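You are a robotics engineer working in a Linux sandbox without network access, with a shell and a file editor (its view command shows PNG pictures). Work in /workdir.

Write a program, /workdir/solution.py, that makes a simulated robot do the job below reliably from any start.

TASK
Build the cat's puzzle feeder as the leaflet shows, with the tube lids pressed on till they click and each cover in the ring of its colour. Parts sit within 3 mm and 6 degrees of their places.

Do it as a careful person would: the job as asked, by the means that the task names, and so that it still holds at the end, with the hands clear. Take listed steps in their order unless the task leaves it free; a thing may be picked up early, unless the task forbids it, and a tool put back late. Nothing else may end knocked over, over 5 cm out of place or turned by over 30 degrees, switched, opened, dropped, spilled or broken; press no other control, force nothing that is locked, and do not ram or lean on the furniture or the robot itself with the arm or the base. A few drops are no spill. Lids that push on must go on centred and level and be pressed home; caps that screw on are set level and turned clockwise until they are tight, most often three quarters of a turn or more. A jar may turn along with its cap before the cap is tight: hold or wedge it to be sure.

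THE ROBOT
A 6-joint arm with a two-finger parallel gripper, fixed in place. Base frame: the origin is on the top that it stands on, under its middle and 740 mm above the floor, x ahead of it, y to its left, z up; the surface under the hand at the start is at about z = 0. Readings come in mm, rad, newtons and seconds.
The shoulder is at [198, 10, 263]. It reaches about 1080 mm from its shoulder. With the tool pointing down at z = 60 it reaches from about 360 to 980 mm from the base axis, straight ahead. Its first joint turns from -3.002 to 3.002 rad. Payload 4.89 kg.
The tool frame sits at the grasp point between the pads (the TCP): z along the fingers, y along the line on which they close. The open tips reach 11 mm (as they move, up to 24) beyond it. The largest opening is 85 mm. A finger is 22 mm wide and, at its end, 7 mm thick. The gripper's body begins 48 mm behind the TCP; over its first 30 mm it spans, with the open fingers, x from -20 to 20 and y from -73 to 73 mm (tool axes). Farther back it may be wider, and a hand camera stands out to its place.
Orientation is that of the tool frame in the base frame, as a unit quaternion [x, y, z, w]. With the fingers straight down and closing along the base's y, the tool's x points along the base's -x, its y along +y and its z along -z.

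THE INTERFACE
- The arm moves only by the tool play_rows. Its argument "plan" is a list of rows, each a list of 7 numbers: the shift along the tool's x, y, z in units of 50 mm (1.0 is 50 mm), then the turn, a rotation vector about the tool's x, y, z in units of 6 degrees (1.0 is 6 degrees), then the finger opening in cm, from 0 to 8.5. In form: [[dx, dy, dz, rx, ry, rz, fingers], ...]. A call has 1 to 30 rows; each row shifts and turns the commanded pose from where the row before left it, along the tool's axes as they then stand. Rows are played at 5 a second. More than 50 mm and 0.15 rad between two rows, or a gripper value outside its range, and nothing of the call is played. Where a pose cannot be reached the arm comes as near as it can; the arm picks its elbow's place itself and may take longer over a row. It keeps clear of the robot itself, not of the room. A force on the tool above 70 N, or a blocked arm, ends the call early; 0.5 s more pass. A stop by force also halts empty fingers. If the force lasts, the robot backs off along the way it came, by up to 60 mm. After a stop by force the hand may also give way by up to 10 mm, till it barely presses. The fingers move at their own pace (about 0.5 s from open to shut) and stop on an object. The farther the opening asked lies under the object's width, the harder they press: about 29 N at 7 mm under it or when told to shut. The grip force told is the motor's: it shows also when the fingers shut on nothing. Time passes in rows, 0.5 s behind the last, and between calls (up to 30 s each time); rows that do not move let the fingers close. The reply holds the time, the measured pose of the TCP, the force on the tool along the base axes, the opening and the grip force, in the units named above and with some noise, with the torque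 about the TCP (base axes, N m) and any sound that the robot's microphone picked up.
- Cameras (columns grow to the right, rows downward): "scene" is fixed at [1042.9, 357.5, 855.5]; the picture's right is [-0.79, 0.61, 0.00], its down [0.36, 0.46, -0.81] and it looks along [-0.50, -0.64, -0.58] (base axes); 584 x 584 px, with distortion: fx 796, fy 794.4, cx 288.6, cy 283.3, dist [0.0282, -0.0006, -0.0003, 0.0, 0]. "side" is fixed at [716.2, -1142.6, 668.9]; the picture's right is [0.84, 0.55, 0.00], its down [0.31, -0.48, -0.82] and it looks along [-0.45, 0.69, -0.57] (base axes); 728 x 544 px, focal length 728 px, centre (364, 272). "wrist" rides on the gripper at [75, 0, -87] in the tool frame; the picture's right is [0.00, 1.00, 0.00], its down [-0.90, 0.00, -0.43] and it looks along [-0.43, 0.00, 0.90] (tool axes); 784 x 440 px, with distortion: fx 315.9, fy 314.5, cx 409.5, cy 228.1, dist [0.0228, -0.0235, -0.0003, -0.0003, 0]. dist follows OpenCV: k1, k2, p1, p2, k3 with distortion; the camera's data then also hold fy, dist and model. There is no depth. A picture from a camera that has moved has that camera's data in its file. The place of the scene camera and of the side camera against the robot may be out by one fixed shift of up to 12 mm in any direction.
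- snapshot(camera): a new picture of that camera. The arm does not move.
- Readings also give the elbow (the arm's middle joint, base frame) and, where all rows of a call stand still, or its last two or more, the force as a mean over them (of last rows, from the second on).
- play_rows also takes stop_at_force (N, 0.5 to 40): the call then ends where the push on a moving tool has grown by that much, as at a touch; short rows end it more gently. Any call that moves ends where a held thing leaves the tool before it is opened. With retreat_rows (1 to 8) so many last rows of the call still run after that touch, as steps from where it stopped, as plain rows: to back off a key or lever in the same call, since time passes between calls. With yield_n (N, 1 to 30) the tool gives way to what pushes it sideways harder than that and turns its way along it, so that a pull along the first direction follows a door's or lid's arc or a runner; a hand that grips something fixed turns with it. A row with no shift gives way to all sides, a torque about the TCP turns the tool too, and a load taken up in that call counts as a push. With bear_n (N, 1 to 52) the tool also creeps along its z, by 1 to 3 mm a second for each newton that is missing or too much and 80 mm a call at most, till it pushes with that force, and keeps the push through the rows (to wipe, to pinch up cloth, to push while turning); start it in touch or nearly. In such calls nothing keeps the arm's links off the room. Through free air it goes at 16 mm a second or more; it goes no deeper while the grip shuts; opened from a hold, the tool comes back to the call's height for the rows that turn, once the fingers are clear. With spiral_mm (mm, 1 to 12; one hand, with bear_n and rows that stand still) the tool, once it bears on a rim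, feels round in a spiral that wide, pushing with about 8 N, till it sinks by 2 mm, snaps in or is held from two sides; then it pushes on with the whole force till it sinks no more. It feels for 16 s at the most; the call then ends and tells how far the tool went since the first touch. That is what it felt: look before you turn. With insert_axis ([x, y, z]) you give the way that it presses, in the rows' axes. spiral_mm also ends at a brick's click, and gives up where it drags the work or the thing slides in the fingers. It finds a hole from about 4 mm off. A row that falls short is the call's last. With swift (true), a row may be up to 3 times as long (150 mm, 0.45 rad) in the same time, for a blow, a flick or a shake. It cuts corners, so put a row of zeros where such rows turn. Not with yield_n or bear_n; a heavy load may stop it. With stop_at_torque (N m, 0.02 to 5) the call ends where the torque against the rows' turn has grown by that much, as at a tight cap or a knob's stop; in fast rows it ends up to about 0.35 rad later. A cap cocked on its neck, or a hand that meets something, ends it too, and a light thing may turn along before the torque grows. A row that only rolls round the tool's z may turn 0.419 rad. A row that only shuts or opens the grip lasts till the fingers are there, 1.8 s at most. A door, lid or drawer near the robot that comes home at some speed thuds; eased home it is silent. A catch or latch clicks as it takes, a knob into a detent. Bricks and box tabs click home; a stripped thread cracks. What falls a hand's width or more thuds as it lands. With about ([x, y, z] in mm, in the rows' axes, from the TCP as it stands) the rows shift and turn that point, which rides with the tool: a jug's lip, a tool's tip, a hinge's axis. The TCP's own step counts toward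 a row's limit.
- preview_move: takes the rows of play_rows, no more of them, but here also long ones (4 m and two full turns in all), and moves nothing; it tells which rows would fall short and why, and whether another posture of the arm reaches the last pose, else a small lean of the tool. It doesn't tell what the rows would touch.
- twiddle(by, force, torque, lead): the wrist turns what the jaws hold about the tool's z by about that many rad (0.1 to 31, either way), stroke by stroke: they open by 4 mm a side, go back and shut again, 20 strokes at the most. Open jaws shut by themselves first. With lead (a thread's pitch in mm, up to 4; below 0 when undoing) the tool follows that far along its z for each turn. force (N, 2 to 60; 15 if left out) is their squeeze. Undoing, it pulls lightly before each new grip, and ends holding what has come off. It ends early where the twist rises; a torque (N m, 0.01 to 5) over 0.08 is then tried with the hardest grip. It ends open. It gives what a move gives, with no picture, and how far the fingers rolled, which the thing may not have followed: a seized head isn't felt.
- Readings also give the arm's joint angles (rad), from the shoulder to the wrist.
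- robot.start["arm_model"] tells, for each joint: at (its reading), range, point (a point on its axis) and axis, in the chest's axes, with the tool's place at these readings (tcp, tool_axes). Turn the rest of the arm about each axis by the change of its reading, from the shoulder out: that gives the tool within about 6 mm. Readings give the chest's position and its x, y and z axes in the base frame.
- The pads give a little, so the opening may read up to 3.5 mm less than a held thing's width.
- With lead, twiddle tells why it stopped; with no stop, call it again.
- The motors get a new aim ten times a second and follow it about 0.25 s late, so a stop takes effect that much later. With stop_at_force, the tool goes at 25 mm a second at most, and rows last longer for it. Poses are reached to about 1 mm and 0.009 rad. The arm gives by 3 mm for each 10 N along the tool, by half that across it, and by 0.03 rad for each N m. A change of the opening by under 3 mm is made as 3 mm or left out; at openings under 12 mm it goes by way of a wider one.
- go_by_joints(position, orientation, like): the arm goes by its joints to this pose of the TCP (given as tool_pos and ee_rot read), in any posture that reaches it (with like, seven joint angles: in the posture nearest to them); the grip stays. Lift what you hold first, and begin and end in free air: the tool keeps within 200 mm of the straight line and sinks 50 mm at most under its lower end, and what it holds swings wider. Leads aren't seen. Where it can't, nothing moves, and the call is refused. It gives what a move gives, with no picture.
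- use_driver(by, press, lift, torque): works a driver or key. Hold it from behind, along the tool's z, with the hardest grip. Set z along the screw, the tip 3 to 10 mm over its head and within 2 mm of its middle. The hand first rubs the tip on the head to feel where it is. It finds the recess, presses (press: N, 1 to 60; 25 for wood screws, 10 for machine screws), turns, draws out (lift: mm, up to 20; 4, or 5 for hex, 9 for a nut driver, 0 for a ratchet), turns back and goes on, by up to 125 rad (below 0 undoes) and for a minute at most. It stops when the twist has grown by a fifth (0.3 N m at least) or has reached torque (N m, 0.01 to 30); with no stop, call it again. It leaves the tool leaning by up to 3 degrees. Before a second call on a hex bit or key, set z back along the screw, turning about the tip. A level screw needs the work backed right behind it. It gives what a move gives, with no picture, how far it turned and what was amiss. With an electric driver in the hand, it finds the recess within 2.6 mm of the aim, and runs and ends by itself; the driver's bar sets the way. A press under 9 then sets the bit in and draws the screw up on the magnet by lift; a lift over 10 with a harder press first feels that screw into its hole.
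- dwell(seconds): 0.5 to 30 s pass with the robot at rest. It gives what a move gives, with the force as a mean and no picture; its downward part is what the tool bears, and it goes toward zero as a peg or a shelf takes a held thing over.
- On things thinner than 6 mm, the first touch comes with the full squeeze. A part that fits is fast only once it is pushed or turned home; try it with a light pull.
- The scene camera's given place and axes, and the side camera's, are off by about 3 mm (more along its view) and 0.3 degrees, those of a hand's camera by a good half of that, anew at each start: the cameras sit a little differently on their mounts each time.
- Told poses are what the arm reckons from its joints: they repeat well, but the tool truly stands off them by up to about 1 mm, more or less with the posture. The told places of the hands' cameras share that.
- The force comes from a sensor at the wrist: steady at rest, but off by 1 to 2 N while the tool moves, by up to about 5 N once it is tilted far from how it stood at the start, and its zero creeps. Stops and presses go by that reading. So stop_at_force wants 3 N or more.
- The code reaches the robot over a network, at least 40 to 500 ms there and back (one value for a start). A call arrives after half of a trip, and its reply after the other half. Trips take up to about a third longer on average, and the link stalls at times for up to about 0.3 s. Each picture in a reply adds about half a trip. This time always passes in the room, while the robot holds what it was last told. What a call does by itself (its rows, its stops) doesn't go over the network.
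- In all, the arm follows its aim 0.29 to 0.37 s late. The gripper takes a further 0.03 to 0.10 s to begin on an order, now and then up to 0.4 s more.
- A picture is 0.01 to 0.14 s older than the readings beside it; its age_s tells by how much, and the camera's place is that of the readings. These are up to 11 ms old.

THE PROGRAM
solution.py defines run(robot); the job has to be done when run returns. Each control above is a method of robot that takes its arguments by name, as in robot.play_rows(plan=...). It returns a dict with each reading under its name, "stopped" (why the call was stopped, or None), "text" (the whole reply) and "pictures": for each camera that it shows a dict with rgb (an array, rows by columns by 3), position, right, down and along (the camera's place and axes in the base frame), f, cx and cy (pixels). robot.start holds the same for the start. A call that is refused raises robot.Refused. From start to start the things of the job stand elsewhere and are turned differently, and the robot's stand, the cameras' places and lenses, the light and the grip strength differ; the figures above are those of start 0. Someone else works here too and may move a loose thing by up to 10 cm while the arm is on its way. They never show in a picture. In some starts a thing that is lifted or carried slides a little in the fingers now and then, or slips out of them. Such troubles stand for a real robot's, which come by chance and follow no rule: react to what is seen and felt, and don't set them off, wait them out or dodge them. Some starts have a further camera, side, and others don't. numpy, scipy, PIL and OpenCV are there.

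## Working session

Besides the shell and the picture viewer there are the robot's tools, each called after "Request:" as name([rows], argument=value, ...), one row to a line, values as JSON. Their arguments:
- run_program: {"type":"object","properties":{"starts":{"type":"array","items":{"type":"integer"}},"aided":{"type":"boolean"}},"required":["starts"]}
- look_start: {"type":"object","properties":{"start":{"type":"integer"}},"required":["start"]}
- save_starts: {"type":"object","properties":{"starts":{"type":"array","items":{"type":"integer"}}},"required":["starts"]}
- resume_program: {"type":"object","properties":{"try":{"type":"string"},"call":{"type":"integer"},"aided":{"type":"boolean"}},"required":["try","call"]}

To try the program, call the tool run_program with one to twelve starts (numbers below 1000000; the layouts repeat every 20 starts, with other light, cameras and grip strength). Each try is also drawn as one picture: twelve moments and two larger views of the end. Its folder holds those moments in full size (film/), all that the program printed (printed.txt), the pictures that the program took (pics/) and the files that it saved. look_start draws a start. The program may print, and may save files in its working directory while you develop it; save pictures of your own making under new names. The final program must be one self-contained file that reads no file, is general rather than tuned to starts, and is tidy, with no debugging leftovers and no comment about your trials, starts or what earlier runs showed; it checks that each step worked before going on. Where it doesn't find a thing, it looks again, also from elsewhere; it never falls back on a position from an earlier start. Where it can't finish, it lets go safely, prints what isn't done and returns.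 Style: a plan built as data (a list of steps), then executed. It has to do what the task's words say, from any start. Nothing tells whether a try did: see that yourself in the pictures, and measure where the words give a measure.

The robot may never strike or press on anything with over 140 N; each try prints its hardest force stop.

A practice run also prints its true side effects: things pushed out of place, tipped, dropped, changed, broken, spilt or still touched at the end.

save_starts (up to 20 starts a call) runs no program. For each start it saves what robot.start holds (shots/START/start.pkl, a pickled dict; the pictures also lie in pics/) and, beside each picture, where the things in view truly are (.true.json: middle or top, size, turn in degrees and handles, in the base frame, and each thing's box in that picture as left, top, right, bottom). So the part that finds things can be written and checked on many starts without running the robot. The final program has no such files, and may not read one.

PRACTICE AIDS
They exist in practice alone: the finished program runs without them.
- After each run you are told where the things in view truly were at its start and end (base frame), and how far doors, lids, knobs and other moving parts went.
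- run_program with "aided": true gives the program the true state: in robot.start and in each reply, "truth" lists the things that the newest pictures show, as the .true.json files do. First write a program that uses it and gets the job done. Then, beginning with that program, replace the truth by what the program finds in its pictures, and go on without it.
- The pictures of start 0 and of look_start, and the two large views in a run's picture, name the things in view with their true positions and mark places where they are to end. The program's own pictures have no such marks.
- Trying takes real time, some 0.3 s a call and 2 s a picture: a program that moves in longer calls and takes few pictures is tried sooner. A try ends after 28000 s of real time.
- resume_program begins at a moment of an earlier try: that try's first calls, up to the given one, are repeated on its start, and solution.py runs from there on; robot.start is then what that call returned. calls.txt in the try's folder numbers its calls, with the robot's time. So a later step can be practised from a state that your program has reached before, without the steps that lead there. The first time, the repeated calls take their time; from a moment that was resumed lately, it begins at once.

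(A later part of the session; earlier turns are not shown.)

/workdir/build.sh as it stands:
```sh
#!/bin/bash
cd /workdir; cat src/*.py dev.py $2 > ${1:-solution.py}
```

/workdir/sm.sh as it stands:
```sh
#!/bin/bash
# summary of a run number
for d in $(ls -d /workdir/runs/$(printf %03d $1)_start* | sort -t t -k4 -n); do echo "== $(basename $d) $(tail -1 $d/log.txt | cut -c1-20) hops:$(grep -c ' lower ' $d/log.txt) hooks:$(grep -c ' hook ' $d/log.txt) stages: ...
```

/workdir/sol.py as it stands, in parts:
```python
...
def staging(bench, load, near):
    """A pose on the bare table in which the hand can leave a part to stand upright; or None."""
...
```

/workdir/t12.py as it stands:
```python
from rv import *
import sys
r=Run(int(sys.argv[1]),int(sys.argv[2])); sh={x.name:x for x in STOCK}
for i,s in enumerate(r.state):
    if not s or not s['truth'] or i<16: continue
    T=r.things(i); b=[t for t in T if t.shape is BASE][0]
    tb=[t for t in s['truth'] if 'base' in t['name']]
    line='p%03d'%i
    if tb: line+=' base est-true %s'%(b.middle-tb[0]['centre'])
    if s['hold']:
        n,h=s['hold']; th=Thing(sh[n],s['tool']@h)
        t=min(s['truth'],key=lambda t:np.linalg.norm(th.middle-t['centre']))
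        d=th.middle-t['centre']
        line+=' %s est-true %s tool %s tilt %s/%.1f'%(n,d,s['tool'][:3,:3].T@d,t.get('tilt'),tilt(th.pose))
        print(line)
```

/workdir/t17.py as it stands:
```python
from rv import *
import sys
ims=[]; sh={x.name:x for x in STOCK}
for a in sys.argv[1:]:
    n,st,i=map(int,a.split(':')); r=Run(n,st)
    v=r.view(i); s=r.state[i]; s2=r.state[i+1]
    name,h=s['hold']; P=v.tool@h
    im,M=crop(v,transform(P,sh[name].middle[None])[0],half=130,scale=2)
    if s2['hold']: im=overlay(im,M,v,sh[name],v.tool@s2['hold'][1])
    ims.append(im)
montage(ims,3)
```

Request:
run_program(starts=[0,1,2,3,4,5], aided=true)

```text
start 0: the program ran to its end; ended at 991 s after 450 calls; force stops 0; side effects: none; picture: runs/018_start0/film.png
truly, at the start (base frame, mm): puzzle feeder base middle [348.0, -506.0, 12.0], turned 90.0 degrees; bamboo fork middle [214.0, -865.0, 58.0], turned -177.0 degrees; bamboo fork middle [305.0, -815.0, 64.0], turned 90.0 degrees; bamboo fork middle [305.0, -755.0, 64.0], turned 90.0 degrees; bamboo fork middle [476.0, -652.0, 58.0], turned -85.0 degrees; treat tube middle [308.0, -292.0, 45.0], turned 90.0 degrees; treat tube middle [308.0, -204.0, 45.0], turned 90.0 degrees; treat tube middle [308.0, -116.0, 45.0], turned 90.0 degrees; blue well cover middle [203.0, -622.0, 20.0], turned -134.0 degrees; red well cover middle [389.0, -700.0, 26.0], turned 90.0 degrees; green well cover middle [118.0, -774.0, 20.0], turned -55.0 degrees; tube lid middle [527.0, -248.0, 7.0], turned 96.0 degrees; tube lid middle [433.0, -183.0, 19.0], turned -166.0 degrees; tube lid middle [410.0, -66.0, 15.0], turned -100.0 degrees; puzzle feeder leaflet middle [43.0, -506.0, 133.0], turned 91.0 degrees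; feeder tube board middle [346.0, -204.0, 6.0], turned 90.0 degrees
truly, at the end (base frame, mm): puzzle feeder base middle [348.0, -506.0, 12.0], turned 90.0 degrees; bamboo fork middle [307.0, -413.0, 64.0], turned -90.0 degrees; bamboo fork middle [307.0, -475.0, 64.0], turned 90.0 degrees; bamboo fork middle [308.0, -599.0, 64.0], turned 90.0 degrees; bamboo fork middle [308.0, -538.0, 64.0], turned -90.0 degrees; treat tube middle [308.0, -506.0, 93.0], turned 90.0 degrees; treat tube middle [308.0, -568.0, 93.0], turned 90.0 degrees; treat tube middle [308.0, -445.0, 93.0], turned 90.0 degrees; blue well cover middle [390.0, -584.0, 37.0], turned -121.0 degrees; red well cover middle [389.0, -507.0, 37.0], turned 76.0 degrees; green well cover middle [390.0, -428.0, 37.0], turned -25.0 degrees; tube lid middle [308.0, -568.0, 128.0], turned 128.0 degrees; tube lid middle [308.0, -506.0, 128.0], turned -136.0 degrees; tube lid middle [308.0, -445.0, 128.0], turned -101.0 degrees
the tube slipped out
the fingers did not shut on the blue cover

start 1: the program ran to its end; ended at 1503 s after 745 calls; force stops 0; side effects: cat lid1 is still touched; picture: runs/018_start1/film.png
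truly, at the start (base frame, mm): puzzle feeder base middle [370.0, -553.0, 12.0], turned 85.0 degrees; bamboo fork middle [209.0, -854.0, 58.0], turned -11.0 degrees; bamboo fork middle [305.0, -865.0, 64.0], turned 90.0 degrees; bamboo fork middle [305.0, -805.0, 64.0], turned 90.0 degrees; bamboo fork middle [580.0, -830.0, 58.0], turned 172.0 degrees; treat tube middle [543.0, -235.0, 39.0], turned -84.0 degrees; treat tube middle [307.0, -265.0, 45.0], turned 90.0 degrees; treat tube middle [205.0, -228.0, 39.0], turned 64.0 degrees; blue well cover middle [389.0, -835.0, 26.0], turned 90.0 degrees; red well cover middle [389.0, -750.0, 26.0], turned 90.0 degrees; green well cover middle [596.0, -696.0, 20.0], turned 60.0 degrees; tube lid middle [383.0, -331.0, 19.0], turned -95.0 degrees; tube lid middle [440.0, -253.0, 17.0], turned -162.0 degrees; tube lid middle [182.0, -141.0, 7.0], turned 159.0 degrees; feeder tube board middle [345.0, -265.0, 6.0], turned 90.0 degrees
truly, at the end (base frame, mm): puzzle feeder base middle [370.0, -553.0, 12.0], turned 85.0 degrees; bamboo fork middle [332.0, -519.0, 64.0], turned 85.0 degrees; bamboo fork middle [327.0, -580.0, 64.0], turned 85.0 degrees; bamboo fork middle [322.0, -642.0, 64.0], turned 85.0 degrees; bamboo fork middle [338.0, -457.0, 64.0], turned 85.0 degrees; treat tube middle [335.0, -488.0, 93.0], turned -95.0 degrees; treat tube middle [325.0, -611.0, 93.0], turned 85.0 degrees; treat tube middle [330.0, -549.0, 93.0], turned 85.0 degrees; blue well cover middle [389.0, -835.0, 26.0], turned 90.0 degrees; red well cover middle [389.0, -750.0, 26.0], turned 90.0 degrees; green well cover middle [596.0, -696.0, 20.0], turned 60.0 degrees; tube lid middle [325.0, -611.0, 128.0], turned -41.0 degrees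; tube lid middle [568.0, -559.0, 7.0], turned 119.0 degrees; tube lid middle [182.0, -141.0, 7.0], turned 159.0 degrees; feeder fork board middle [345.0, -835.0, 6.0], turned 90.0 degrees; feeder tube board middle [345.0, -265.0, 6.0], turned 90.0 degrees
lid 2 does not go in
no hold from which lid 2 can be seated
no hold from which lid 2 can be seated
no hold from which lid 2 can be seated
no hold from which lid 2 can be seated
the lid slipped out
ABORT

start 2: the program ran to its end; ended at 1728 s after 867 calls; force stops 0; side effects: none; picture: runs/018_start2/film.png
truly, at the start (base frame, mm): puzzle feeder base middle [321.0, -598.0, 12.0], turned 91.0 degrees; bamboo fork middle [134.0, -952.0, 58.0], turned 138.0 degrees; bamboo fork middle [305.0, -915.0, 64.0], turned 90.0 degrees; bamboo fork middle [305.0, -855.0, 64.0], turned 90.0 degrees; bamboo fork middle [224.0, -812.0, 58.0], turned -150.0 degrees; treat tube middle [317.0, -381.0, 45.0], turned 91.0 degrees; treat tube middle [316.0, -293.0, 45.0], turned 91.0 degrees; treat tube middle [246.0, -371.0, 39.0], turned 38.0 degrees; blue well cover middle [557.0, -596.0, 20.0], turned -119.0 degrees; red well cover middle [389.0, -800.0, 26.0], turned 90.0 degrees; green well cover middle [608.0, -783.0, 20.0], turned -68.0 degrees; tube lid middle [452.0, -374.0, 16.0], turned -16.0 degrees; tube lid middle [435.0, -296.0, 19.0], turned -20.0 degrees; tube lid middle [323.0, -156.0, 16.0], turned -156.0 degrees; puzzle feeder leaflet middle [42.0, -587.0, 133.0], turned 85.0 degrees; feeder tube board middle [354.0, -292.0, 6.0], turned 91.0 degrees
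truly, at the end (base frame, mm): puzzle feeder base middle [321.0, -599.0, 12.0], turned 91.0 degrees; bamboo fork middle [280.0, -507.0, 64.0], turned 90.0 degrees; bamboo fork middle [280.0, -569.0, 64.0], turned 91.0 degrees; bamboo fork middle [282.0, -631.0, 64.0], turned 91.0 degrees; bamboo fork middle [282.0, -693.0, 64.0], turned -89.0 degrees; treat tube middle [282.0, -663.0, 93.0], turned 91.0 degrees; treat tube middle [280.0, -539.0, 93.0], turned 91.0 degrees; treat tube middle [281.0, -600.0, 93.0], turned 91.0 degrees; blue well cover middle [557.0, -596.0, 20.0], turned -119.0 degrees; red well cover middle [389.0, -800.0, 26.0], turned 90.0 degrees; green well cover middle [608.0, -783.0, 20.0], turned -68.0 degrees; tube lid middle [559.0, -379.0, 7.0], turned -15.0 degrees; tube lid middle [282.0, -663.0, 128.0], turned 74.0 degrees; tube lid middle [323.0, -156.0, 16.0], turned -156.0 degrees; feeder tube board middle [354.0, -292.0, 6.0], turned 91.0 degrees; teal t-shirt middle [293.0, -21.0, 34.0], its own corners (two of the hem, then the upper outer ends) [[293.0, 48.0, 2.0], [293.0, -9.0, 1.0], [199.0, -50.0, 1.0], [375.0, 38.0, 5.0]], the middle of its top edge [288.0, -112.0, 2.0], 21% lying open
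no hold from which lid 2 can be seated
no hold from which lid 2 can be seated
no hold from which lid 2 can be seated
no hold from which lid 2 can be seated
no hold from which lid 2 can be seated
no hold from which lid 2 can be seated
ABORT

start 3: the program ran to its end; ended at 1332 s after 669 calls; force stops 0; side effects: none; picture: runs/018_start3/film.png
truly, at the start (base frame, mm): puzzle feeder base middle [336.0, -499.0, 12.0], turned 94.0 degrees; bamboo fork middle [245.0, -825.0, 58.0], turned 1.0 degrees; bamboo fork middle [305.0, -815.0, 64.0], turned 90.0 degrees; bamboo fork middle [305.0, -755.0, 64.0], turned 90.0 degrees; bamboo fork middle [489.0, -556.0, 58.0], turned 94.0 degrees; treat tube middle [307.0, -303.0, 45.0], turned 90.0 degrees; treat tube middle [307.0, -215.0, 45.0], turned 90.0 degrees; treat tube middle [353.0, -36.0, 39.0], turned 174.0 degrees; blue well cover middle [133.0, -831.0, 20.0], turned -14.0 degrees; red well cover middle [389.0, -700.0, 26.0], turned 90.0 degrees; green well cover middle [524.0, -755.0, 20.0], turned 74.0 degrees; tube lid middle [474.0, -441.0, 7.0], turned 157.0 degrees; tube lid middle [555.0, -278.0, 7.0], turned -50.0 degrees; tube lid middle [483.0, 22.0, 7.0], turned -101.0 degrees; feeder tube board middle [345.0, -215.0, 6.0], turned 90.0 degrees
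truly, at the end (base frame, mm): puzzle feeder base middle [335.0, -499.0, 12.0], turned 94.0 degrees; bamboo fork middle [288.0, -409.0, 64.0], turned 95.0 degrees; bamboo fork middle [293.0, -471.0, 64.0], turned 95.0 degrees; bamboo fork middle [303.0, -594.0, 64.0], turned 94.0 degrees; bamboo fork middle [298.0, -533.0, 64.0], turned 94.0 degrees; treat tube middle [300.0, -563.0, 93.0], turned 95.0 degrees; treat tube middle [295.0, -502.0, 93.0], turned 95.0 degrees; treat tube middle [290.0, -440.0, 93.0], turned -86.0 degrees; blue well cover middle [133.0, -831.0, 20.0], turned -14.0 degrees; red well cover middle [389.0, -700.0, 26.0], turned 90.0 degrees; green well cover middle [524.0, -755.0, 20.0], turned 74.0 degrees; tube lid middle [540.0, -563.0, 7.0], turned -136.0 degrees; tube lid middle [555.0, -278.0, 7.0], turned -50.0 degrees; tube lid middle [483.0, 22.0, 7.0], turned -101.0 degrees; feeder fork board middle [345.0, -785.0, 6.0], turned 90.0 degrees; feeder tube board middle [345.0, -215.0, 6.0], turned 90.0 degrees
the tube slipped out
the lid has slid in the fingers
no hold from which lid 1 can be seated
no hold from which lid 1 can be seated
no hold from which lid 1 can be seated
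no hold from which lid 1 can be seated
ABORT

start 4: the program ran to its end; ended at 857 s after 475 calls; force stops 0; side effects: none; picture: runs/018_start4/film.png
truly, at the start (base frame, mm): puzzle feeder base middle [325.0, -552.0, 12.0], turned 93.0 degrees; bamboo fork middle [145.0, -826.0, 58.0], turned 147.0 degrees; bamboo fork middle [319.0, -862.0, 64.0], turned 90.0 degrees; bamboo fork middle [319.0, -802.0, 64.0], turned 90.0 degrees; bamboo fork middle [227.0, -728.0, 58.0], turned -138.0 degrees; treat tube middle [307.0, -353.0, 45.0], turned 90.0 degrees; treat tube middle [307.0, -265.0, 45.0], turned 90.0 degrees; treat tube middle [192.0, -332.0, 39.0], turned -121.0 degrees; blue well cover middle [222.0, -853.0, 20.0], turned 105.0 degrees; red well cover middle [403.0, -746.0, 26.0], turned 90.0 degrees; green well cover middle [177.0, -990.0, 20.0], turned 109.0 degrees; tube lid middle [414.0, -224.0, 19.0], turned -60.0 degrees; tube lid middle [540.0, -268.0, 7.0], turned 57.0 degrees; tube lid middle [296.0, -195.0, 19.0], turned 17.0 degrees; feeder tube board middle [345.0, -265.0, 6.0], turned 90.0 degrees; teal t-shirt middle [293.0, 29.0, 34.0], its own corners (two of the hem, then the upper outer ends) [[293.0, 98.0, 2.0], [293.0, 41.0, 1.0], [199.0, 0.0, 1.0], [375.0, 88.0, 5.0]], the middle of its top edge [288.0, -62.0, 2.0], 21% lying open
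truly, at the end (base frame, mm): puzzle feeder base middle [325.0, -552.0, 12.0], turned 92.0 degrees; bamboo fork middle [284.0, -523.0, 64.0], turned 92.0 degrees; bamboo fork middle [281.0, -461.0, 64.0], turned 92.0 degrees; bamboo fork middle [286.0, -586.0, 64.0], turned 93.0 degrees; bamboo fork middle [289.0, -647.0, 64.0], turned -87.0 degrees; treat tube middle [287.0, -616.0, 93.0], turned 92.0 degrees; treat tube middle [282.0, -493.0, 93.0], turned 92.0 degrees; treat tube middle [285.0, -555.0, 93.0], turned -88.0 degrees; blue well cover middle [371.0, -629.0, 37.0], turned 78.0 degrees; red well cover middle [367.0, -550.0, 37.0], turned 93.0 degrees; green well cover middle [365.0, -473.0, 37.0], turned 128.0 degrees; tube lid middle [287.0, -616.0, 128.0], turned -14.0 degrees; tube lid middle [282.0, -493.0, 128.0], turned 88.0 degrees; tube lid middle [285.0, -555.0, 128.0], turned 64.0 degrees; feeder tube board middle [345.0, -265.0, 6.0], turned 90.0 degrees

start 5: the program ran to its end; ended at 1479 s after 868 calls; force stops 0; side effects: none; picture: runs/018_start5/film.png
truly, at the start (base frame, mm): puzzle feeder base middle [345.0, -450.0, 12.0], turned 90.0 degrees; bamboo fork middle [548.0, -511.0, 58.0], turned -133.0 degrees; bamboo fork middle [305.0, -765.0, 64.0], turned 90.0 degrees; bamboo fork middle [305.0, -705.0, 64.0], turned 90.0 degrees; bamboo fork middle [195.0, -405.0, 58.0], turned 103.0 degrees; treat tube middle [307.0, -253.0, 45.0], turned 90.0 degrees; treat tube middle [307.0, -165.0, 45.0], turned 90.0 degrees; treat tube middle [307.0, -77.0, 45.0], turned 90.0 degrees; blue well cover middle [489.0, -709.0, 20.0], turned 42.0 degrees; red well cover middle [389.0, -650.0, 26.0], turned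 90.0 degrees; green well cover middle [206.0, -671.0, 20.0], turned -14.0 degrees; tube lid middle [538.0, -154.0, 7.0], turned 90.0 degrees; tube lid middle [527.0, -296.0, 7.0], turned 3.0 degrees; tube lid middle [250.0, -50.0, 15.0], turned 83.0 degrees; puzzle feeder leaflet middle [41.0, -488.0, 133.0], turned 85.0 degrees; feeder tube board middle [345.0, -165.0, 6.0], turned 90.0 degrees
truly, at the end (base frame, mm): puzzle feeder base middle [345.0, -450.0, 12.0], turned 90.0 degrees; bamboo fork middle [305.0, -419.0, 64.0], turned -90.0 degrees; bamboo fork middle [305.0, -357.0, 64.0], turned 90.0 degrees; bamboo fork middle [305.0, -543.0, 64.0], turned 90.0 degrees; bamboo fork middle [305.0, -481.0, 64.0], turned 90.0 degrees; treat tube middle [305.0, -511.0, 93.0], turned 90.0 degrees; treat tube middle [305.0, -449.0, 93.0], turned 89.0 degrees; treat tube middle [306.0, -388.0, 93.0], turned 90.0 degrees; blue well cover middle [489.0, -709.0, 20.0], turned 42.0 degrees; red well cover middle [389.0, -650.0, 26.0], turned 90.0 degrees; green well cover middle [206.0, -671.0, 20.0], turned -14.0 degrees; tube lid middle [305.0, -449.0, 128.0], turned 120.0 degrees; tube lid middle [305.0, -511.0, 128.0], turned 47.0 degrees; tube lid middle [539.0, -380.0, 7.0], turned 121.0 degrees; feeder tube board middle [345.0, -165.0, 6.0], turned 90.0 degrees; feeder fork board middle [345.0, -735.0, 6.0], turned 90.0 degrees
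no hold from which lid 3 can be seated
no hold from which lid 3 can be seated
the lid has slid in the fingers
no hold from which lid 3 can be seated
no hold from which lid 3 can be seated
no hold from which lid 3 can be seated
ABORT
```

```bash
cd /workdir; ./sm.sh 18
```

```text
== 018_start0  991.2  129 p131 END hops:10 hooks:4 stages:2
 316.4   72 p046 TROUBLE the tube slipped out
 880.6  121 p117 TROUBLE the fingers did not shut on the blue cover
== 018_start1 1502.6  136 p195 END hops:11 hooks:4 stages:29
 281.1   67 p038 in hand 0.52 0.71 SLID change [ 1.61  0.09 10.64] [ 0.26 -0.22 -0.19] apart [  0.15  -0.98 -11.07] [ 0.29 -0.15 -
 661.3   92 p085 TROUBLE lid 2 does not go in
 681.0   94 p090 in hand 0.46 0.59 SLID change [-3.4   0.07 -0.46] [-0.07  6.35  0.26] apart [-0.5  -0.03  0.46] [-0.08  6.39  0.2
 715.6   95 p094 in hand 0.61 0.69 SLID change [-2.91 -0.15  1.97] [-0.02  5.38  0.01] apart [-2.71  0.08 -1.98] [-0.02  5.32  0. 
 746.5   97 p098 in hand 0.61 0.69 SLID change [-2.81 -0.11  1.72] [-0.01  5.68  0.02] apart [-2.57  0.07 -1.74] [-0.01  5.62  0.0
 777.5   99 p102 in hand 0.60 0.70 SLID change [-2.5  -0.24  1.44] [-0.04  4.96  0.02] apart [-1.59  0.07 -1.45] [-0.04  4.91  0.0
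 808.6  100 p106 in hand 0.57 0.70 SLID change [-2.46 -0.16  1.5 ] [-0.01  5.29 -0.01] apart [-1.46  0.01 -1.5 ] [-0.01  5.27 -0.0
 839.1  102 p110 in hand 0.56 0.68 SLID change [-2.84 -0.17  1.83] [-0.07  5.42  0.04] apart [-1.76 -0.   -1.84] [-0.06  5.39  0.0
 852.2  102 p111 TROUBLE no hold from which lid 2 can be seated
 871.1  104 p114 in hand 0.57 0.69 SLID change [-3.02 -0.12  1.53] [-0.02  5.52  0.02] apart [-2.64  0.04 -1.54] [-0.02  5.47  0.0
 903.1  105 p118 in hand 0.58 0.70 SLID change [-2.53 -0.12  1.35] [-0.03  5.   -0.08] apart [-2.18  0.03 -1.35] [-0.03  4.95 -0.0
 934.5  107 p122 in hand 0.60 0.69 SLID change [-2.94 -0.13  1.95] [-0.04  5.62  0.05] apart [-2.62  0.07 -1.95] [-0.04  5.56  0.0
 965.6  108 p126 in hand 0.56 0.70 SLID change [-1.99 -0.14  1.07] [-0.01  4.72 -0.02] apart [-0.9  -0.01 -1.07] [-0.01  4.71 -0.0
 996.9  110 p130 in hand 0.54 0.69 SLID change [-2.53 -0.09  1.96] [-0.02  5.14 -0.04] apart [-1.57 -0.05 -1.96] [-0.02  5.15 -0.0
1028.1  112 p134 in hand 0.55 0.68 SLID change [-2.61 -0.07  1.48] [-0.04  5.11 -0.01] apart [-1.38 -0.05 -1.49] [-0.05  5.1   0. 
1040.7  112 p135 TROUBLE no hold from which lid 2 can be seated
1058.6  113 p138 in hand 0.56 0.69 SLID change [-2.56 -0.11  1.62] [-0.    5.14 -0.08] apart [-1.56 -0.01 -1.62] [-0.    5.11 -0.0
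1089.7  115 p142 in hand 0.58 0.68 SLID change [-2.77 -0.15  1.33] [-0.06  5.36  0.06] apart [-1.76  0.01 -1.33] [-0.06  5.31  0.0
1121.1  116 p146 in hand 0.52 0.68 SLID change [-2.71 -0.08  1.84] [-0.06  5.28 -0.01] apart [-1.61 -0.07 -1.84] [-0.05  5.28  0.0
1152.3  118 p150 in hand 0.56 0.68 SLID change [-2.86 -0.1   1.66] [-0.07  5.23  0.11] apart [-1.9  -0.02 -1.67] [-0.07  5.18  0.1
1184.0  119 p154 in hand 0.53 0.68 SLID change [-2.56 -0.09  1.54] [-0.04  5.37 -0.05] apart [-1.39 -0.06 -1.54] [-0.05  5.36 -0.0
1215.2  121 p158 in hand 0.58 0.67 SLID change [-3.13 -0.05  2.09] [-0.1   5.29  0.01] apart [-2.53 -0.1  -2.1 ] [-0.1   5.23  0.0
1227.9  121 p159 TROUBLE no hold from which lid 2 can be seated
1246.5  123 p162 in hand 0.56 0.67 SLID change [-2.73 -0.12  1.59] [-0.08  5.07  0.08] apart [-1.73 -0.03 -1.59] [-0.08  5.02  0.0
1278.9  124 p166 in hand 0.58 0.69 SLID change [-2.32 -0.09  1.53] [-0.02  5.19 -0.01] apart [-1.18  0.01 -1.53] [-0.02  5.19 -0.0
1310.0  126 p170 in hand 0.61 0.69 SLID change [-2.86 -0.1   2.08] [-0.04  5.18  0.12] apart [-2.58  0.04 -2.08] [-0.04  5.11  0.1
1340.9  127 p174 in hand 0.63 0.71 SLID change [-2.9  -0.05  2.17] [0.03 5.55 0.01] apart [-2.35  0.06 -2.17] [0.03 5.49 0.02]
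1372.1  129 p178 in hand 0.57 0.69 SLID change [-2.63 -0.09  1.73] [ 0.02  5.59 -0.01] apart [-1.55  0.02 -1.73] [ 0.02  5.57 -0.0
1402.3  131 p182 in hand 0.58 0.70 SLID change [-2.49 -0.1   1.47] [ 0.01  5.33 -0.01] apart [-1.53  0.08 -1.48] [0.01 5.29 0.  ]
1414.7  131 p183 TROUBLE no hold from which lid 2 can be seated
1433.2  132 p186 in hand 0.57 0.70 SLID change [-2.84 -0.09  1.72] [-0.05  5.9   0.04] apart [-1.98 -0.01 -1.71] [-0.05  5.86  0.0
1464.3  134 p190 in hand 0.56 0.70 SLID change [-2.5  -0.06  1.53] [-0.02  5.13  0.03] apart [-1.35  0.   -1.53] [-0.02  5.12  0.0
1495.4  136 p194 in hand 0.59 0.70 SLID change [-2.88 -0.06  1.68] [ 0.01  5.46 -0.02] apart [-2.62  0.05 -1.69] [ 0.01  5.41 -0. 
1502.6  136 p195 TROUBLE the lid slipped out
1502.6  136 p195 ABORT
== 018_start2 1727.6  154 p222 END hops:8 hooks:1 stages:37
 617.7   97 p081 in hand 0.51 0.66 SLID change [-1.07 -0.87  1.75] [ 2.74 -4.7   0.01] apart [ 1.23  0.72 -1.75] [ 2.74 -4.69  0.0
 649.1   99 p085 in hand 0.51 0.65 SLID change [-0.73 -0.86  1.69] [ 2.63 -4.52 -0.04] apart [ 1.1   0.74 -1.69] [ 2.63 -4.52 -0.0
 680.5  101 p089 in hand 0.52 0.67 SLID change [-0.71 -0.93  1.69] [ 2.45 -4.29 -0.05] apart [ 1.14  0.6  -1.69] [ 2.46 -4.29 -0. 
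 711.8  102 p093 in hand 0.51 0.66 SLID change [-0.7  -0.87  1.97] [ 2.57 -4.52 -0.1 ] apart [ 1.32  0.82 -1.97] [ 2.58 -4.53 -0.0
 743.0  104 p097 in hand 0.51 0.66 SLID change [-1.32 -0.84  1.81] [ 2.8  -4.86 -0.13] apart [ 1.35  0.79 -1.81] [ 2.79 -4.83 -0.0
 774.7  106 p101 in hand 0.49 0.66 SLID change [-1.14 -0.87  1.42] [ 2.64 -4.55 -0.05] apart [ 1.06  0.66 -1.43] [ 2.63 -4.53 -0.0
 787.6  106 p102 TROUBLE no hold from which lid 2 can be seated
 806.3  107 p105 in hand 0.51 0.65 SLID change [-1.02 -0.9   1.59] [ 2.54 -4.35 -0.04] apart [ 1.09  0.69 -1.59] [ 2.54 -4.34 -0.0
 837.3  109 p109 in hand 0.52 0.65 SLID change [-0.81 -0.94  1.46] [ 2.46 -4.28 -0.11] apart [ 1.02  0.53 -1.46] [ 2.46 -4.26 -0.0
 868.8  110 p113 in hand 0.51 0.66 SLID change [-0.76 -0.89  1.41] [ 2.52 -4.41 -0.11] apart [ 0.98  0.59 -1.42] [ 2.51 -4.39 -0.1
 900.4  112 p117 in hand 0.49 0.65 SLID change [-0.82 -0.88  1.72] [ 2.8  -4.72 -0.07] apart [ 1.27  0.82 -1.72] [ 2.79 -4.7  -0.0
 931.7  114 p121 in hand 0.50 0.66 SLID change [-0.98 -0.9   1.43] [ 2.6  -4.44 -0.17] apart [ 1.04  0.64 -1.43] [ 2.58 -4.41 -0.1
 964.4  115 p125 in hand 0.51 0.66 SLID change [-0.7  -0.96  0.91] [ 2.38 -4.14  0.11] apart [ 0.63  0.39 -0.92] [ 2.37 -4.12  0.1
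 976.5  116 p126 TROUBLE no hold from which lid 2 can be seated
 995.1  117 p129 in hand 0.50 0.65 SLID change [-1.09 -0.91  1.59] [ 2.59 -4.49 -0.06] apart [ 1.09  0.71 -1.59] [ 2.58 -4.47 -0.0
1026.5  118 p133 in hand 0.53 0.67 SLID change [-0.82 -0.94  1.66] [ 2.58 -4.55 -0.1 ] apart [ 1.14  0.71 -1.66] [ 2.57 -4.54 -0.1
1057.4  120 p137 in hand 0.50 0.66 SLID change [-1.34 -0.92  1.75] [ 2.84 -4.86 -0.19] apart [ 1.26  0.73 -1.75] [ 2.83 -4.84 -0.1
1088.8  121 p141 in hand 0.50 0.66 SLID change [-1.48 -0.92  1.86] [ 2.76 -4.78 -0.2 ] apart [ 1.31  0.81 -1.86] [ 2.75 -4.76 -0.2
1119.3  123 p145 in hand 0.52 0.68 SLID change [-0.9  -0.95  1.41] [ 2.6  -4.54 -0.09] apart [ 1.    0.53 -1.41] [ 2.59 -4.51 -0.0
1151.3  125 p149 in hand 0.51 0.67 SLID change [-0.78 -0.88  1.63] [ 2.58 -4.56 -0.01] apart [ 1.11  0.69 -1.63] [ 2.57 -4.54 -0.0
1163.5  125 p150 TROUBLE no hold from which lid 2 can be seated
1182.2  126 p153 in hand 0.50 0.66 SLID change [-0.95 -0.89  1.88] [ 2.57 -4.55 -0.08] apart [ 1.26  0.76 -1.88] [ 2.57 -4.56 -0.0
1213.2  128 p157 in hand 0.49 0.64 SLID change [-0.78 -0.9   1.93] [ 2.52 -4.45 -0.08] apart [ 1.34  0.7  -1.92] [ 2.53 -4.45  0.0
1244.8  129 p161 in hand 0.49 0.66 SLID change [-1.01 -0.9   1.57] [ 2.53 -4.43 -0.1 ] apart [ 1.12  0.67 -1.57] [ 2.53 -4.41 -0.0
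1276.1  131 p165 in hand 0.49 0.66 SLID change [-0.69 -0.9   1.35] [ 2.56 -4.49 -0.1 ] apart [ 0.95  0.62 -1.35] [ 2.54 -4.46 -0.0
1308.7  132 p169 in hand 0.52 0.67 SLID change [-0.75 -0.83  1.82] [ 2.71 -4.7   0.07] apart [ 1.21  0.76 -1.83] [ 2.71 -4.7   0.0
1340.0  134 p173 in hand 0.52 0.68 SLID change [-0.78 -0.91  1.43] [ 2.65 -4.6   0.05] apart [ 0.98  0.62 -1.42] [ 2.65 -4.59  0.0
1352.6  134 p174 TROUBLE no hold from which lid 2 can be seated
1371.1  136 p177 in hand 0.49 0.66 SLID change [-0.41 -0.92  1.48] [ 2.56 -4.47 -0.02] apart [ 1.    0.6  -1.47] [ 2.56 -4.45 -0.0
1402.2  137 p181 in hand 0.51 0.68 SLID change [-0.83 -0.87  1.12] [ 2.79 -4.85  0.01] apart [ 0.91  0.55 -1.12] [ 2.78 -4.82  0.0
1433.5  139 p185 in hand 0.51 0.67 SLID change [-0.96 -0.89  1.36] [ 2.6  -4.57 -0.  ] apart [ 0.89  0.59 -1.36] [ 2.59 -4.55 -0.0
1464.7  140 p189 in hand 0.52 0.68 SLID change [-0.53 -0.92  1.59] [ 2.52 -4.38 -0.01] apart [ 1.04  0.64 -1.6 ] [ 2.51 -4.38 -0.0
1496.2  142 p193 in hand 0.52 0.66 SLID change [-0.79 -0.86  1.59] [ 2.78 -4.81  0.08] apart [ 1.1   0.67 -1.59] [ 2.77 -4.8   0.0
1527.4  144 p197 in hand 0.52 0.67 SLID change [-1.13 -0.87  1.85] [ 2.71 -4.77  0.01] apart [ 1.21  0.79 -1.85] [ 2.71 -4.76 -0.0
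1539.9  144 p198 TROUBLE no hold from which lid 2 can be seated
1558.7  145 p201 in hand 0.54 0.68 SLID change [-0.62 -0.77  1.52] [ 2.63 -4.59  0.14] apart [ 0.95  0.65 -1.53] [ 2.63 -4.57  0.1
1590.2  147 p205 in hand 0.54 0.67 SLID change [-0.82 -0.87  1.4 ] [ 2.67 -4.7   0.02] apart [ 0.93  0.61 -1.41] [ 2.66 -4.69 -0. 
1621.3  148 p209 in hand 0.51 0.67 SLID change [-0.81 -0.86  2.08] [ 2.73 -4.67  0.1 ] apart [ 1.35  0.83 -2.08] [ 2.73 -4.67  0.0
1652.4  150 p213 in hand 0.53 0.67 SLID change [-0.89 -0.88  1.5 ] [ 2.75 -4.78  0.05] apart [ 1.    0.58 -1.5 ] [ 2.74 -4.76 -0. 
1683.6  152 p217 in hand 0.53 0.67 SLID change [-1.47 -0.87  1.94] [ 2.97 -5.14 -0.01] apart [ 1.35  0.84 -1.94] [ 2.96 -5.13 -0.0
1715.1  153 p221 in hand 0.55 0.69 SLID change [-0.89 -0.84  1.32] [ 2.78 -4.8   0.11] apart [ 0.92  0.52 -1.32] [ 2.77 -4.78  0.0
1727.6  154 p222 TROUBLE no hold from which lid 2 can be seated
1727.6  154 p222 ABORT
== 018_start3 1331.9  144 p186 END hops:8 hooks:1 stages:25
 364.5   76 p053 HEARD thud
 364.5   76 p053 TROUBLE the tube slipped out
 634.0  108 p092 in hand 0.51 0.65 SLID change [ 1.75  0.54 -1.05] [ 3.34 -3.47  0.15] apart [1.08 0.83 1.05] [ 3.3  -3.43  0.09]
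 636.3  108 p092 TROUBLE the lid has slid in the fingers
 669.4  110 p097 in hand 0.58 0.70 SLID change [-1.73  0.51  2.01] [-4.25  4.19  0.11] apart [-1.21 -1.2  -2.02] [-4.24  4.18  0.1
 699.2  112 p101 in hand 0.58 0.70 SLID change [-1.99  0.55  2.07] [-4.3   4.26  0.02] apart [-1.17 -1.29 -2.07] [-4.29  4.25  0.0
 728.9  113 p105 in hand 0.59 0.70 SLID change [-1.62  0.41  1.92] [-4.38  4.26  0.24] apart [-1.19 -1.13 -1.92] [-4.37  4.25  0.2
 759.0  115 p109 in hand 0.59 0.70 SLID change [-1.49  0.49  1.91] [-4.02  3.97  0.1 ] apart [-1.08 -1.08 -1.92] [-4.01  3.97  0.1
 788.3  116 p113 in hand 0.58 0.70 SLID change [-1.59  0.43  2.  ] [-4.21  4.11  0.14] apart [-1.12 -1.12 -2.01] [-4.2   4.11  0.1
 800.0  117 p114 TROUBLE no hold from which lid 1 can be seated
 817.9  118 p117 in hand 0.58 0.71 SLID change [-1.79  0.42  0.7 ] [-4.01  3.9   0.21] apart [-0.73 -0.64 -0.7 ] [-4.02  3.91  0.2
 847.7  119 p121 in hand 0.57 0.69 SLID change [-1.91  0.4   2.31] [-4.35  4.25  0.22] apart [-1.34 -1.26 -2.31] [-4.35  4.26  0.2
 876.5  121 p125 in hand 0.58 0.70 SLID change [-1.39  0.45  1.24] [-3.63  3.54  0.01] apart [-0.7  -0.64 -1.24] [-3.63  3.54  0.0
 905.5  122 p129 in hand 0.58 0.69 SLID change [-1.69  0.38  1.84] [-4.41  4.33  0.23] apart [-1.12 -1.11 -1.84] [-4.39  4.32  0.2
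 934.5  124 p133 in hand 0.58 0.70 SLID change [-0.93  0.46  0.63] [-3.44  3.31  0.09] apart [-0.38 -0.43 -0.63] [-3.43  3.31  0.0
 963.4  125 p137 in hand 0.60 0.69 SLID change [-1.77  0.41  2.21] [-4.14  4.07  0.15] apart [-1.27 -1.24 -2.22] [-4.14  4.08  0.1
 975.6  126 p138 TROUBLE no hold from which lid 1 can be seated
 993.5  127 p141 in hand 0.59 0.69 SLID change [-0.94  0.48  0.77] [-3.21  3.22 -0.04] apart [-0.35 -0.48 -0.77] [-3.2   3.22 -0.0
1023.0  129 p145 in hand 0.58 0.69 SLID change [-1.79  0.42  1.9 ] [-3.99  3.91  0.16] apart [-1.13 -1.1  -1.9 ] [-3.99  3.92  0.1
1053.0  130 p149 in hand 0.56 0.69 SLID change [-0.69  0.54  0.79] [-2.96  2.98 -0.03] apart [-0.4  -0.43 -0.79] [-2.95  2.97 -0.0
1082.8  132 p153 in hand 0.58 0.70 SLID change [-1.34  0.51  1.04] [-3.65  3.73 -0.12] apart [-0.6  -0.69 -1.03] [-3.64  3.72 -0.1
1112.4  133 p157 in hand 0.56 0.69 SLID change [-0.47  0.51  0.38] [-3.26  3.3  -0.04] apart [-0.26 -0.29 -0.38] [-3.24  3.28 -0.0
1143.3  135 p161 in hand 0.57 0.70 SLID change [-1.42  0.54  1.65] [-3.95  4.01  0.1 ] apart [-0.98 -0.98 -1.65] [-3.94  4.    0.1
1154.9  135 p162 TROUBLE no hold from which lid 1 can be seated
1172.3  136 p165 in hand 0.59 0.69 SLID change [-1.26  0.51  1.65] [-3.93  3.94  0.03] apart [-0.99 -0.95 -1.65] [-3.92  3.93  0.0
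1201.9  138 p169 in hand 0.58 0.71 SLID change [-1.82  0.5   1.84] [-4.22  4.19  0.1 ] apart [-1.04 -1.15 -1.84] [-4.21  4.18  0.0
1230.8  139 p173 in hand 0.59 0.71 SLID change [-0.88  0.54  0.72] [-3.51  3.59 -0.02] apart [-0.36 -0.52 -0.72] [-3.49  3.57 -0.0
1260.7  141 p177 in hand 0.61 0.69 SLID change [-1.63  0.4   1.6 ] [-4.28  4.28  0.17] apart [-1.08 -0.99 -1.61] [-4.27  4.27  0.1
1290.3  142 p181 in hand 0.58 0.69 SLID change [-1.21  0.43  0.9 ] [-3.62  3.6   0.14] apart [-0.58 -0.59 -0.9 ] [-3.6   3.58  0.1
1320.1  143 p185 in hand 0.55 0.69 SLID change [-1.55  0.41  1.87] [-3.76  3.74  0.19] apart [-1.15 -1.01 -1.87] [-3.75  3.73  0.1
1331.9  144 p186 TROUBLE no hold from which lid 1 can be seated
1331.9  144 p186 ABORT
== 018_start4  857.3  106 p110 END hops:23 hooks:5 stages:0
== 018_start5 1479.3  140 p226 END hops:7 hooks:3 stages:36
 589.2   91 p091 in hand 0.61 0.69 SLID change [-2.64 -0.51  1.53] [ 5.45 -0.13 -0.35] apart [-0.12  1.24 -1.53] [ 5.46 -0.12 -0.3
 615.7   93 p095 in hand 0.63 0.69 SLID change [-2.5  -0.65  0.75] [ 5.19  0.01 -0.04] apart [-0.01  0.65 -0.75] [ 5.2   0.02 -0.0
 642.7   94 p099 in hand 0.60 0.68 SLID change [-2.72 -0.68  0.93] [ 5.42 -0.01 -0.06] apart [ 0.03  0.88 -0.92] [ 5.44 -0.01 -0.0
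 668.8   96 p103 in hand 0.61 0.69 SLID change [-2.32 -0.7   0.76] [ 5.06  0.01 -0.06] apart [ 0.01  0.68 -0.76] [ 5.07  0.01 -0.0
 695.3   97 p107 in hand 0.60 0.68 SLID change [-2.55 -0.69  0.9 ] [ 5.4   0.06 -0.03] apart [-0.03  0.83 -0.89] [ 5.41  0.06 -0.0
 705.8   97 p108 TROUBLE no hold from which lid 3 can be seated
 722.5   98 p111 in hand 0.61 0.69 SLID change [-2.76 -0.61  1.21] [ 5.22 -0.08 -0.15] apart [ 0.03  0.97 -1.2 ] [ 5.24 -0.08 -0.1
 748.8  100 p115 in hand 0.62 0.69 SLID change [-2.05 -0.56  0.67] [ 5.11 -0.08 -0.42] apart [-0.09  0.65 -0.67] [ 5.13 -0.07 -0.4
 775.1  101 p119 in hand 0.62 0.70 SLID change [-2.47 -0.62  1.22] [ 5.07 -0.11 -0.51] apart [-0.05  0.98 -1.22] [ 5.09 -0.11 -0.5
 801.6  103 p123 in hand 0.60 0.68 SLID change [-2.   -0.55  0.96] [ 5.11 -0.14 -0.53] apart [-0.09  0.83 -0.95] [ 5.13 -0.14 -0.5
 828.0  104 p127 in hand 0.61 0.69 SLID change [-2.62 -0.72  1.48] [ 5.27 -0.03 -0.1 ] apart [ 0.07  1.17 -1.48] [ 5.29 -0.03 -0.1
 854.5  106 p131 in hand 0.61 0.67 SLID change [-2.33 -0.55  1.14] [ 4.91 -0.1  -0.54] apart [-0.06  0.92 -1.14] [ 4.92 -0.09 -0.5
 865.0  106 p132 TROUBLE no hold from which lid 3 can be seated
 882.0  107 p135 in hand 0.61 0.69 SLID change [-2.15 -0.66  0.48] [ 5.23 -0.07 -0.14] apart [ 0.06  0.47 -0.48] [ 5.24 -0.07 -0.1
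 908.1  109 p139 in hand 0.60 0.69 SLID change [-2.42 -0.67  0.85] [ 5.07 -0.03 -0.06] apart [ 0.07  0.72 -0.85] [ 5.08 -0.03 -0.0
 934.1  110 p143 in hand 0.58 0.68 SLID change [-2.26 -0.7   1.44] [ 5.31 -0.03 -0.08] apart [ 0.06  1.15 -1.44] [ 5.33 -0.03 -0.0
 960.2  112 p147 in hand 0.62 0.68 SLID change [-2.71 -0.71  1.13] [ 5.21  0.02 -0.05] apart [ 0.06  0.86 -1.13] [ 5.23  0.02 -0.0
 986.4  113 p151 in hand 0.61 0.69 SLID change [-2.34 -0.73  1.14] [ 4.97  0.   -0.09] apart [ 0.03  0.91 -1.14] [ 5.    0.01 -0.0
1018.9  115 p156 in hand 0.58 0.66 SLID change [-2.47 -0.46  1.62] [ 5.44 -0.1  -0.44] apart [-0.16  1.2  -1.62] [ 5.44 -0.09 -0.4
1020.6  115 p156 TROUBLE the lid has slid in the fingers
1049.7  117 p161 in hand 0.58 0.68 SLID change [-2.71 -0.58  1.6 ] [ 5.67 -0.   -0.21] apart [-0.04  1.3  -1.6 ] [ 5.65 -0.   -0.2
1075.9  118 p165 in hand 0.58 0.69 SLID change [-2.97 -0.52  1.48] [ 5.76 -0.03 -0.36] apart [-0.12  1.24 -1.48] [ 5.74 -0.03 -0.3
1102.2  119 p169 in hand 0.57 0.69 SLID change [-2.26 -0.58  1.26] [ 5.03 -0.02 -0.47] apart [-0.05  0.98 -1.25] [ 5.01 -0.02 -0.4
1128.4  121 p173 in hand 0.58 0.69 SLID change [-2.54 -0.62  1.59] [ 5.38  0.07 -0.07] apart [ 0.05  1.26 -1.59] [ 5.38  0.07 -0.0
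1154.5  122 p177 in hand 0.58 0.69 SLID change [-2.33 -0.59  1.33] [ 5.07 -0.02 -0.5 ] apart [-0.1   1.04 -1.33] [ 5.05 -0.02 -0.5
1164.9  122 p178 TROUBLE no hold from which lid 3 can be seated
1180.6  124 p181 in hand 0.58 0.69 SLID change [-2.64 -0.6   1.62] [ 5.66  0.01 -0.22] apart [-0.04  1.34 -1.62] [ 5.65  0.01 -0.2
1206.9  125 p185 in hand 0.57 0.68 SLID change [-2.82 -0.69  1.6 ] [ 5.58  0.04 -0.05] apart [ 0.2   1.76 -1.61] [ 5.54  0.05 -0.0
1233.2  126 p189 in hand 0.58 0.69 SLID change [-2.85 -0.68  1.66] [ 5.52  0.05 -0.09] apart [ 0.34  2.09 -1.67] [ 5.46  0.05 -0.0
1259.4  128 p193 in hand 0.59 0.69 SLID change [-2.41 -0.67  1.85] [ 5.23  0.03 -0.02] apart [ 0.05  1.37 -1.85] [ 5.26  0.04 -0.0
1285.6  129 p197 in hand 0.57 0.68 SLID change [-2.54 -0.58  1.87] [ 5.38  0.   -0.42] apart [ 0.01  1.43 -1.86] [ 5.38  0.01 -0.3
1311.8  130 p201 in hand 0.58 0.70 SLID change [-2.88 -0.61  1.97] [ 5.68  0.01 -0.23] apart [ 0.24  2.22 -1.96] [ 5.62  0.01 -0.2
1322.2  131 p202 TROUBLE no hold from which lid 3 can be seated
1338.1  132 p205 in hand 0.60 0.69 SLID change [-2.51 -0.66  1.32] [ 5.45  0.02 -0.18] apart [-0.    1.07 -1.32] [ 5.44  0.03 -0.1
1364.3  133 p209 in hand 0.59 0.70 SLID change [-2.86 -0.65  2.67] [ 6.68  0.01 -0.07] apart [-0.    2.08 -2.67] [ 6.7   0.01 -0.0
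1390.5  135 p213 in hand 0.60 0.69 SLID change [-2.81 -0.65  1.65] [ 5.76 -0.01 -0.17] apart [ 0.03  1.28 -1.66] [ 5.75 -0.01 -0.1
1416.8  136 p217 in hand 0.61 0.71 SLID change [-2.85 -0.68  1.75] [ 5.82  0.05 -0.05] apart [ 0.02  1.41 -1.75] [ 5.81  0.05 -0.0
1442.7  137 p221 in hand 0.59 0.71 SLID change [-2.53 -0.59  1.59] [ 5.11  0.02 -0.06] apart [ 0.13  1.4  -1.59] [ 5.09  0.02 -0.1
1468.9  139 p225 in hand 0.61 0.71 SLID change [-2.54 -0.51  1.14] [ 5.56 -0.05 -0.28] apart [-0.11  1.03 -1.14] [ 5.56 -0.04 -0.2
1479.3  139 p226 TROUBLE no hold from which lid 3 can be seated
1479.3  140 p226 ABORT
```

```bash
cd /workdir; export OMP_NUM_THREADS=1 OPENBLAS_NUM_THREADS=1
sed -i 's/ | cut -c1-${2:-130}; done/ | cut -c1-${2:-110} | head -${3:-7}; done/' sm.sh; ./build.sh sol.py; python3 t12.py 18 2 | grep lid | head -9 | cut -c1-150; grep "grip lid\|closed\|set down" runs/018_start2/log.txt | sed -n 8,19p | cut -c1-150; python3 t17.py 18:2:81 18:2:77 18:5:91 18:3:92 18:3:91 18:1:94
```

```text
p067 base est-true [-0.74 -0.82 -0.02] lid est-true [-1.12 -0.38 -0.57] tool [-0.71  0.38  1.03] tilt 28/28.2
p068 base est-true [-0.74 -0.82 -0.02] lid est-true [-0.09  0.74 -0.26] tool [-0.08 -0.74  0.26] tilt 0/0.2
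p071 base est-true [-0.74 -0.82 -0.02] lid est-true [-0.78  0.36  0.02] tool [-0.78 -0.37 -0.02] tilt 0/0.0
p072 base est-true [-0.74 -0.82 -0.02] lid est-true [-1.05 -0.24  0.21] tool [-0.21 -1.05 -0.22] tilt 0/0.1
p073 base est-true [-0.74 -0.82 -0.02] lid est-true [-0.62  0.61 -0.59] tool [ 0.63 -0.61  0.59] tilt 0/0.1
p081 base est-true [-1.25 -0.84 -0.02] lid est-true [-0.1  -0.23  0.55] tool [ 0.15  0.2  -0.55] tilt 0/0.0
p082 base est-true [-1.25 -0.84 -0.02] lid est-true [ 0.31  0.7  -1.46] tool [-0.58 -0.61  1.41] tilt 5/0.1
p085 base est-true [-1.25 -0.84 -0.02] lid est-true [-0.36 -0.27  0.91] tool [ 0.06  0.44 -0.91] tilt 0/0.0
p086 base est-true [-1.25 -0.84 -0.02] lid est-true [ 0.36  0.74 -1.05] tool [-0.55 -0.68  1.01] tilt 5/0.1
 497.4   91 p066 grip lid(448.0 -374.8 10.0 y89.2 t28.2 s0.82) lean 28.22 rel 0.00 hold [ 0.   -0.   24.19]
 505.4   91 p066 closed 42.90 [ 0.49 -0.78 -0.46]
 518.1   92 p068 set down -0.76
 530.7   93 p070 grip lid(434.3 -297.0 11.8 y0.1 t0.0 s0.80) lean 0.00 rel 0.00 hold [ 0.   -0.   24.19]
 538.7   93 p070 closed 43.20 [ 0.18 -0.7   1.21]
 607.7   97 p080 grip lid(559.4 -381.5 0.2 y90.2 t0.0 s0.82) lean 0.00 rel 0.00 hold [ 0.    0.   24.19]
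 615.7   97 p080 closed 42.90 [ 0.87 -0.73 -0.15]
 627.1   98 p082 set down 0.14
 639.1   99 p084 grip lid(558.0 -380.1 0.2 y90.1 t0.0 s0.81) lean 0.00 rel 0.00 hold [ 0.    0.   24.19]
 647.1   99 p084 closed 42.20 [ 1.31 -0.34 -0.3 ]
 658.5   99 p086 set down 0.65
 670.5  100 p088 grip lid(558.0 -380.2 0.6 y90.0 t0.0 s0.81) lean 0.00 rel 0.00 hold [ 0.    0.   24.19]Traceback (most recent call last):
  File "/workdir/t17.py", line 7, in <module>
    name,h=s['hold']; P=v.tool@h
    ^^^^^^
TypeError: cannot unpack non-iterable NoneType object
```

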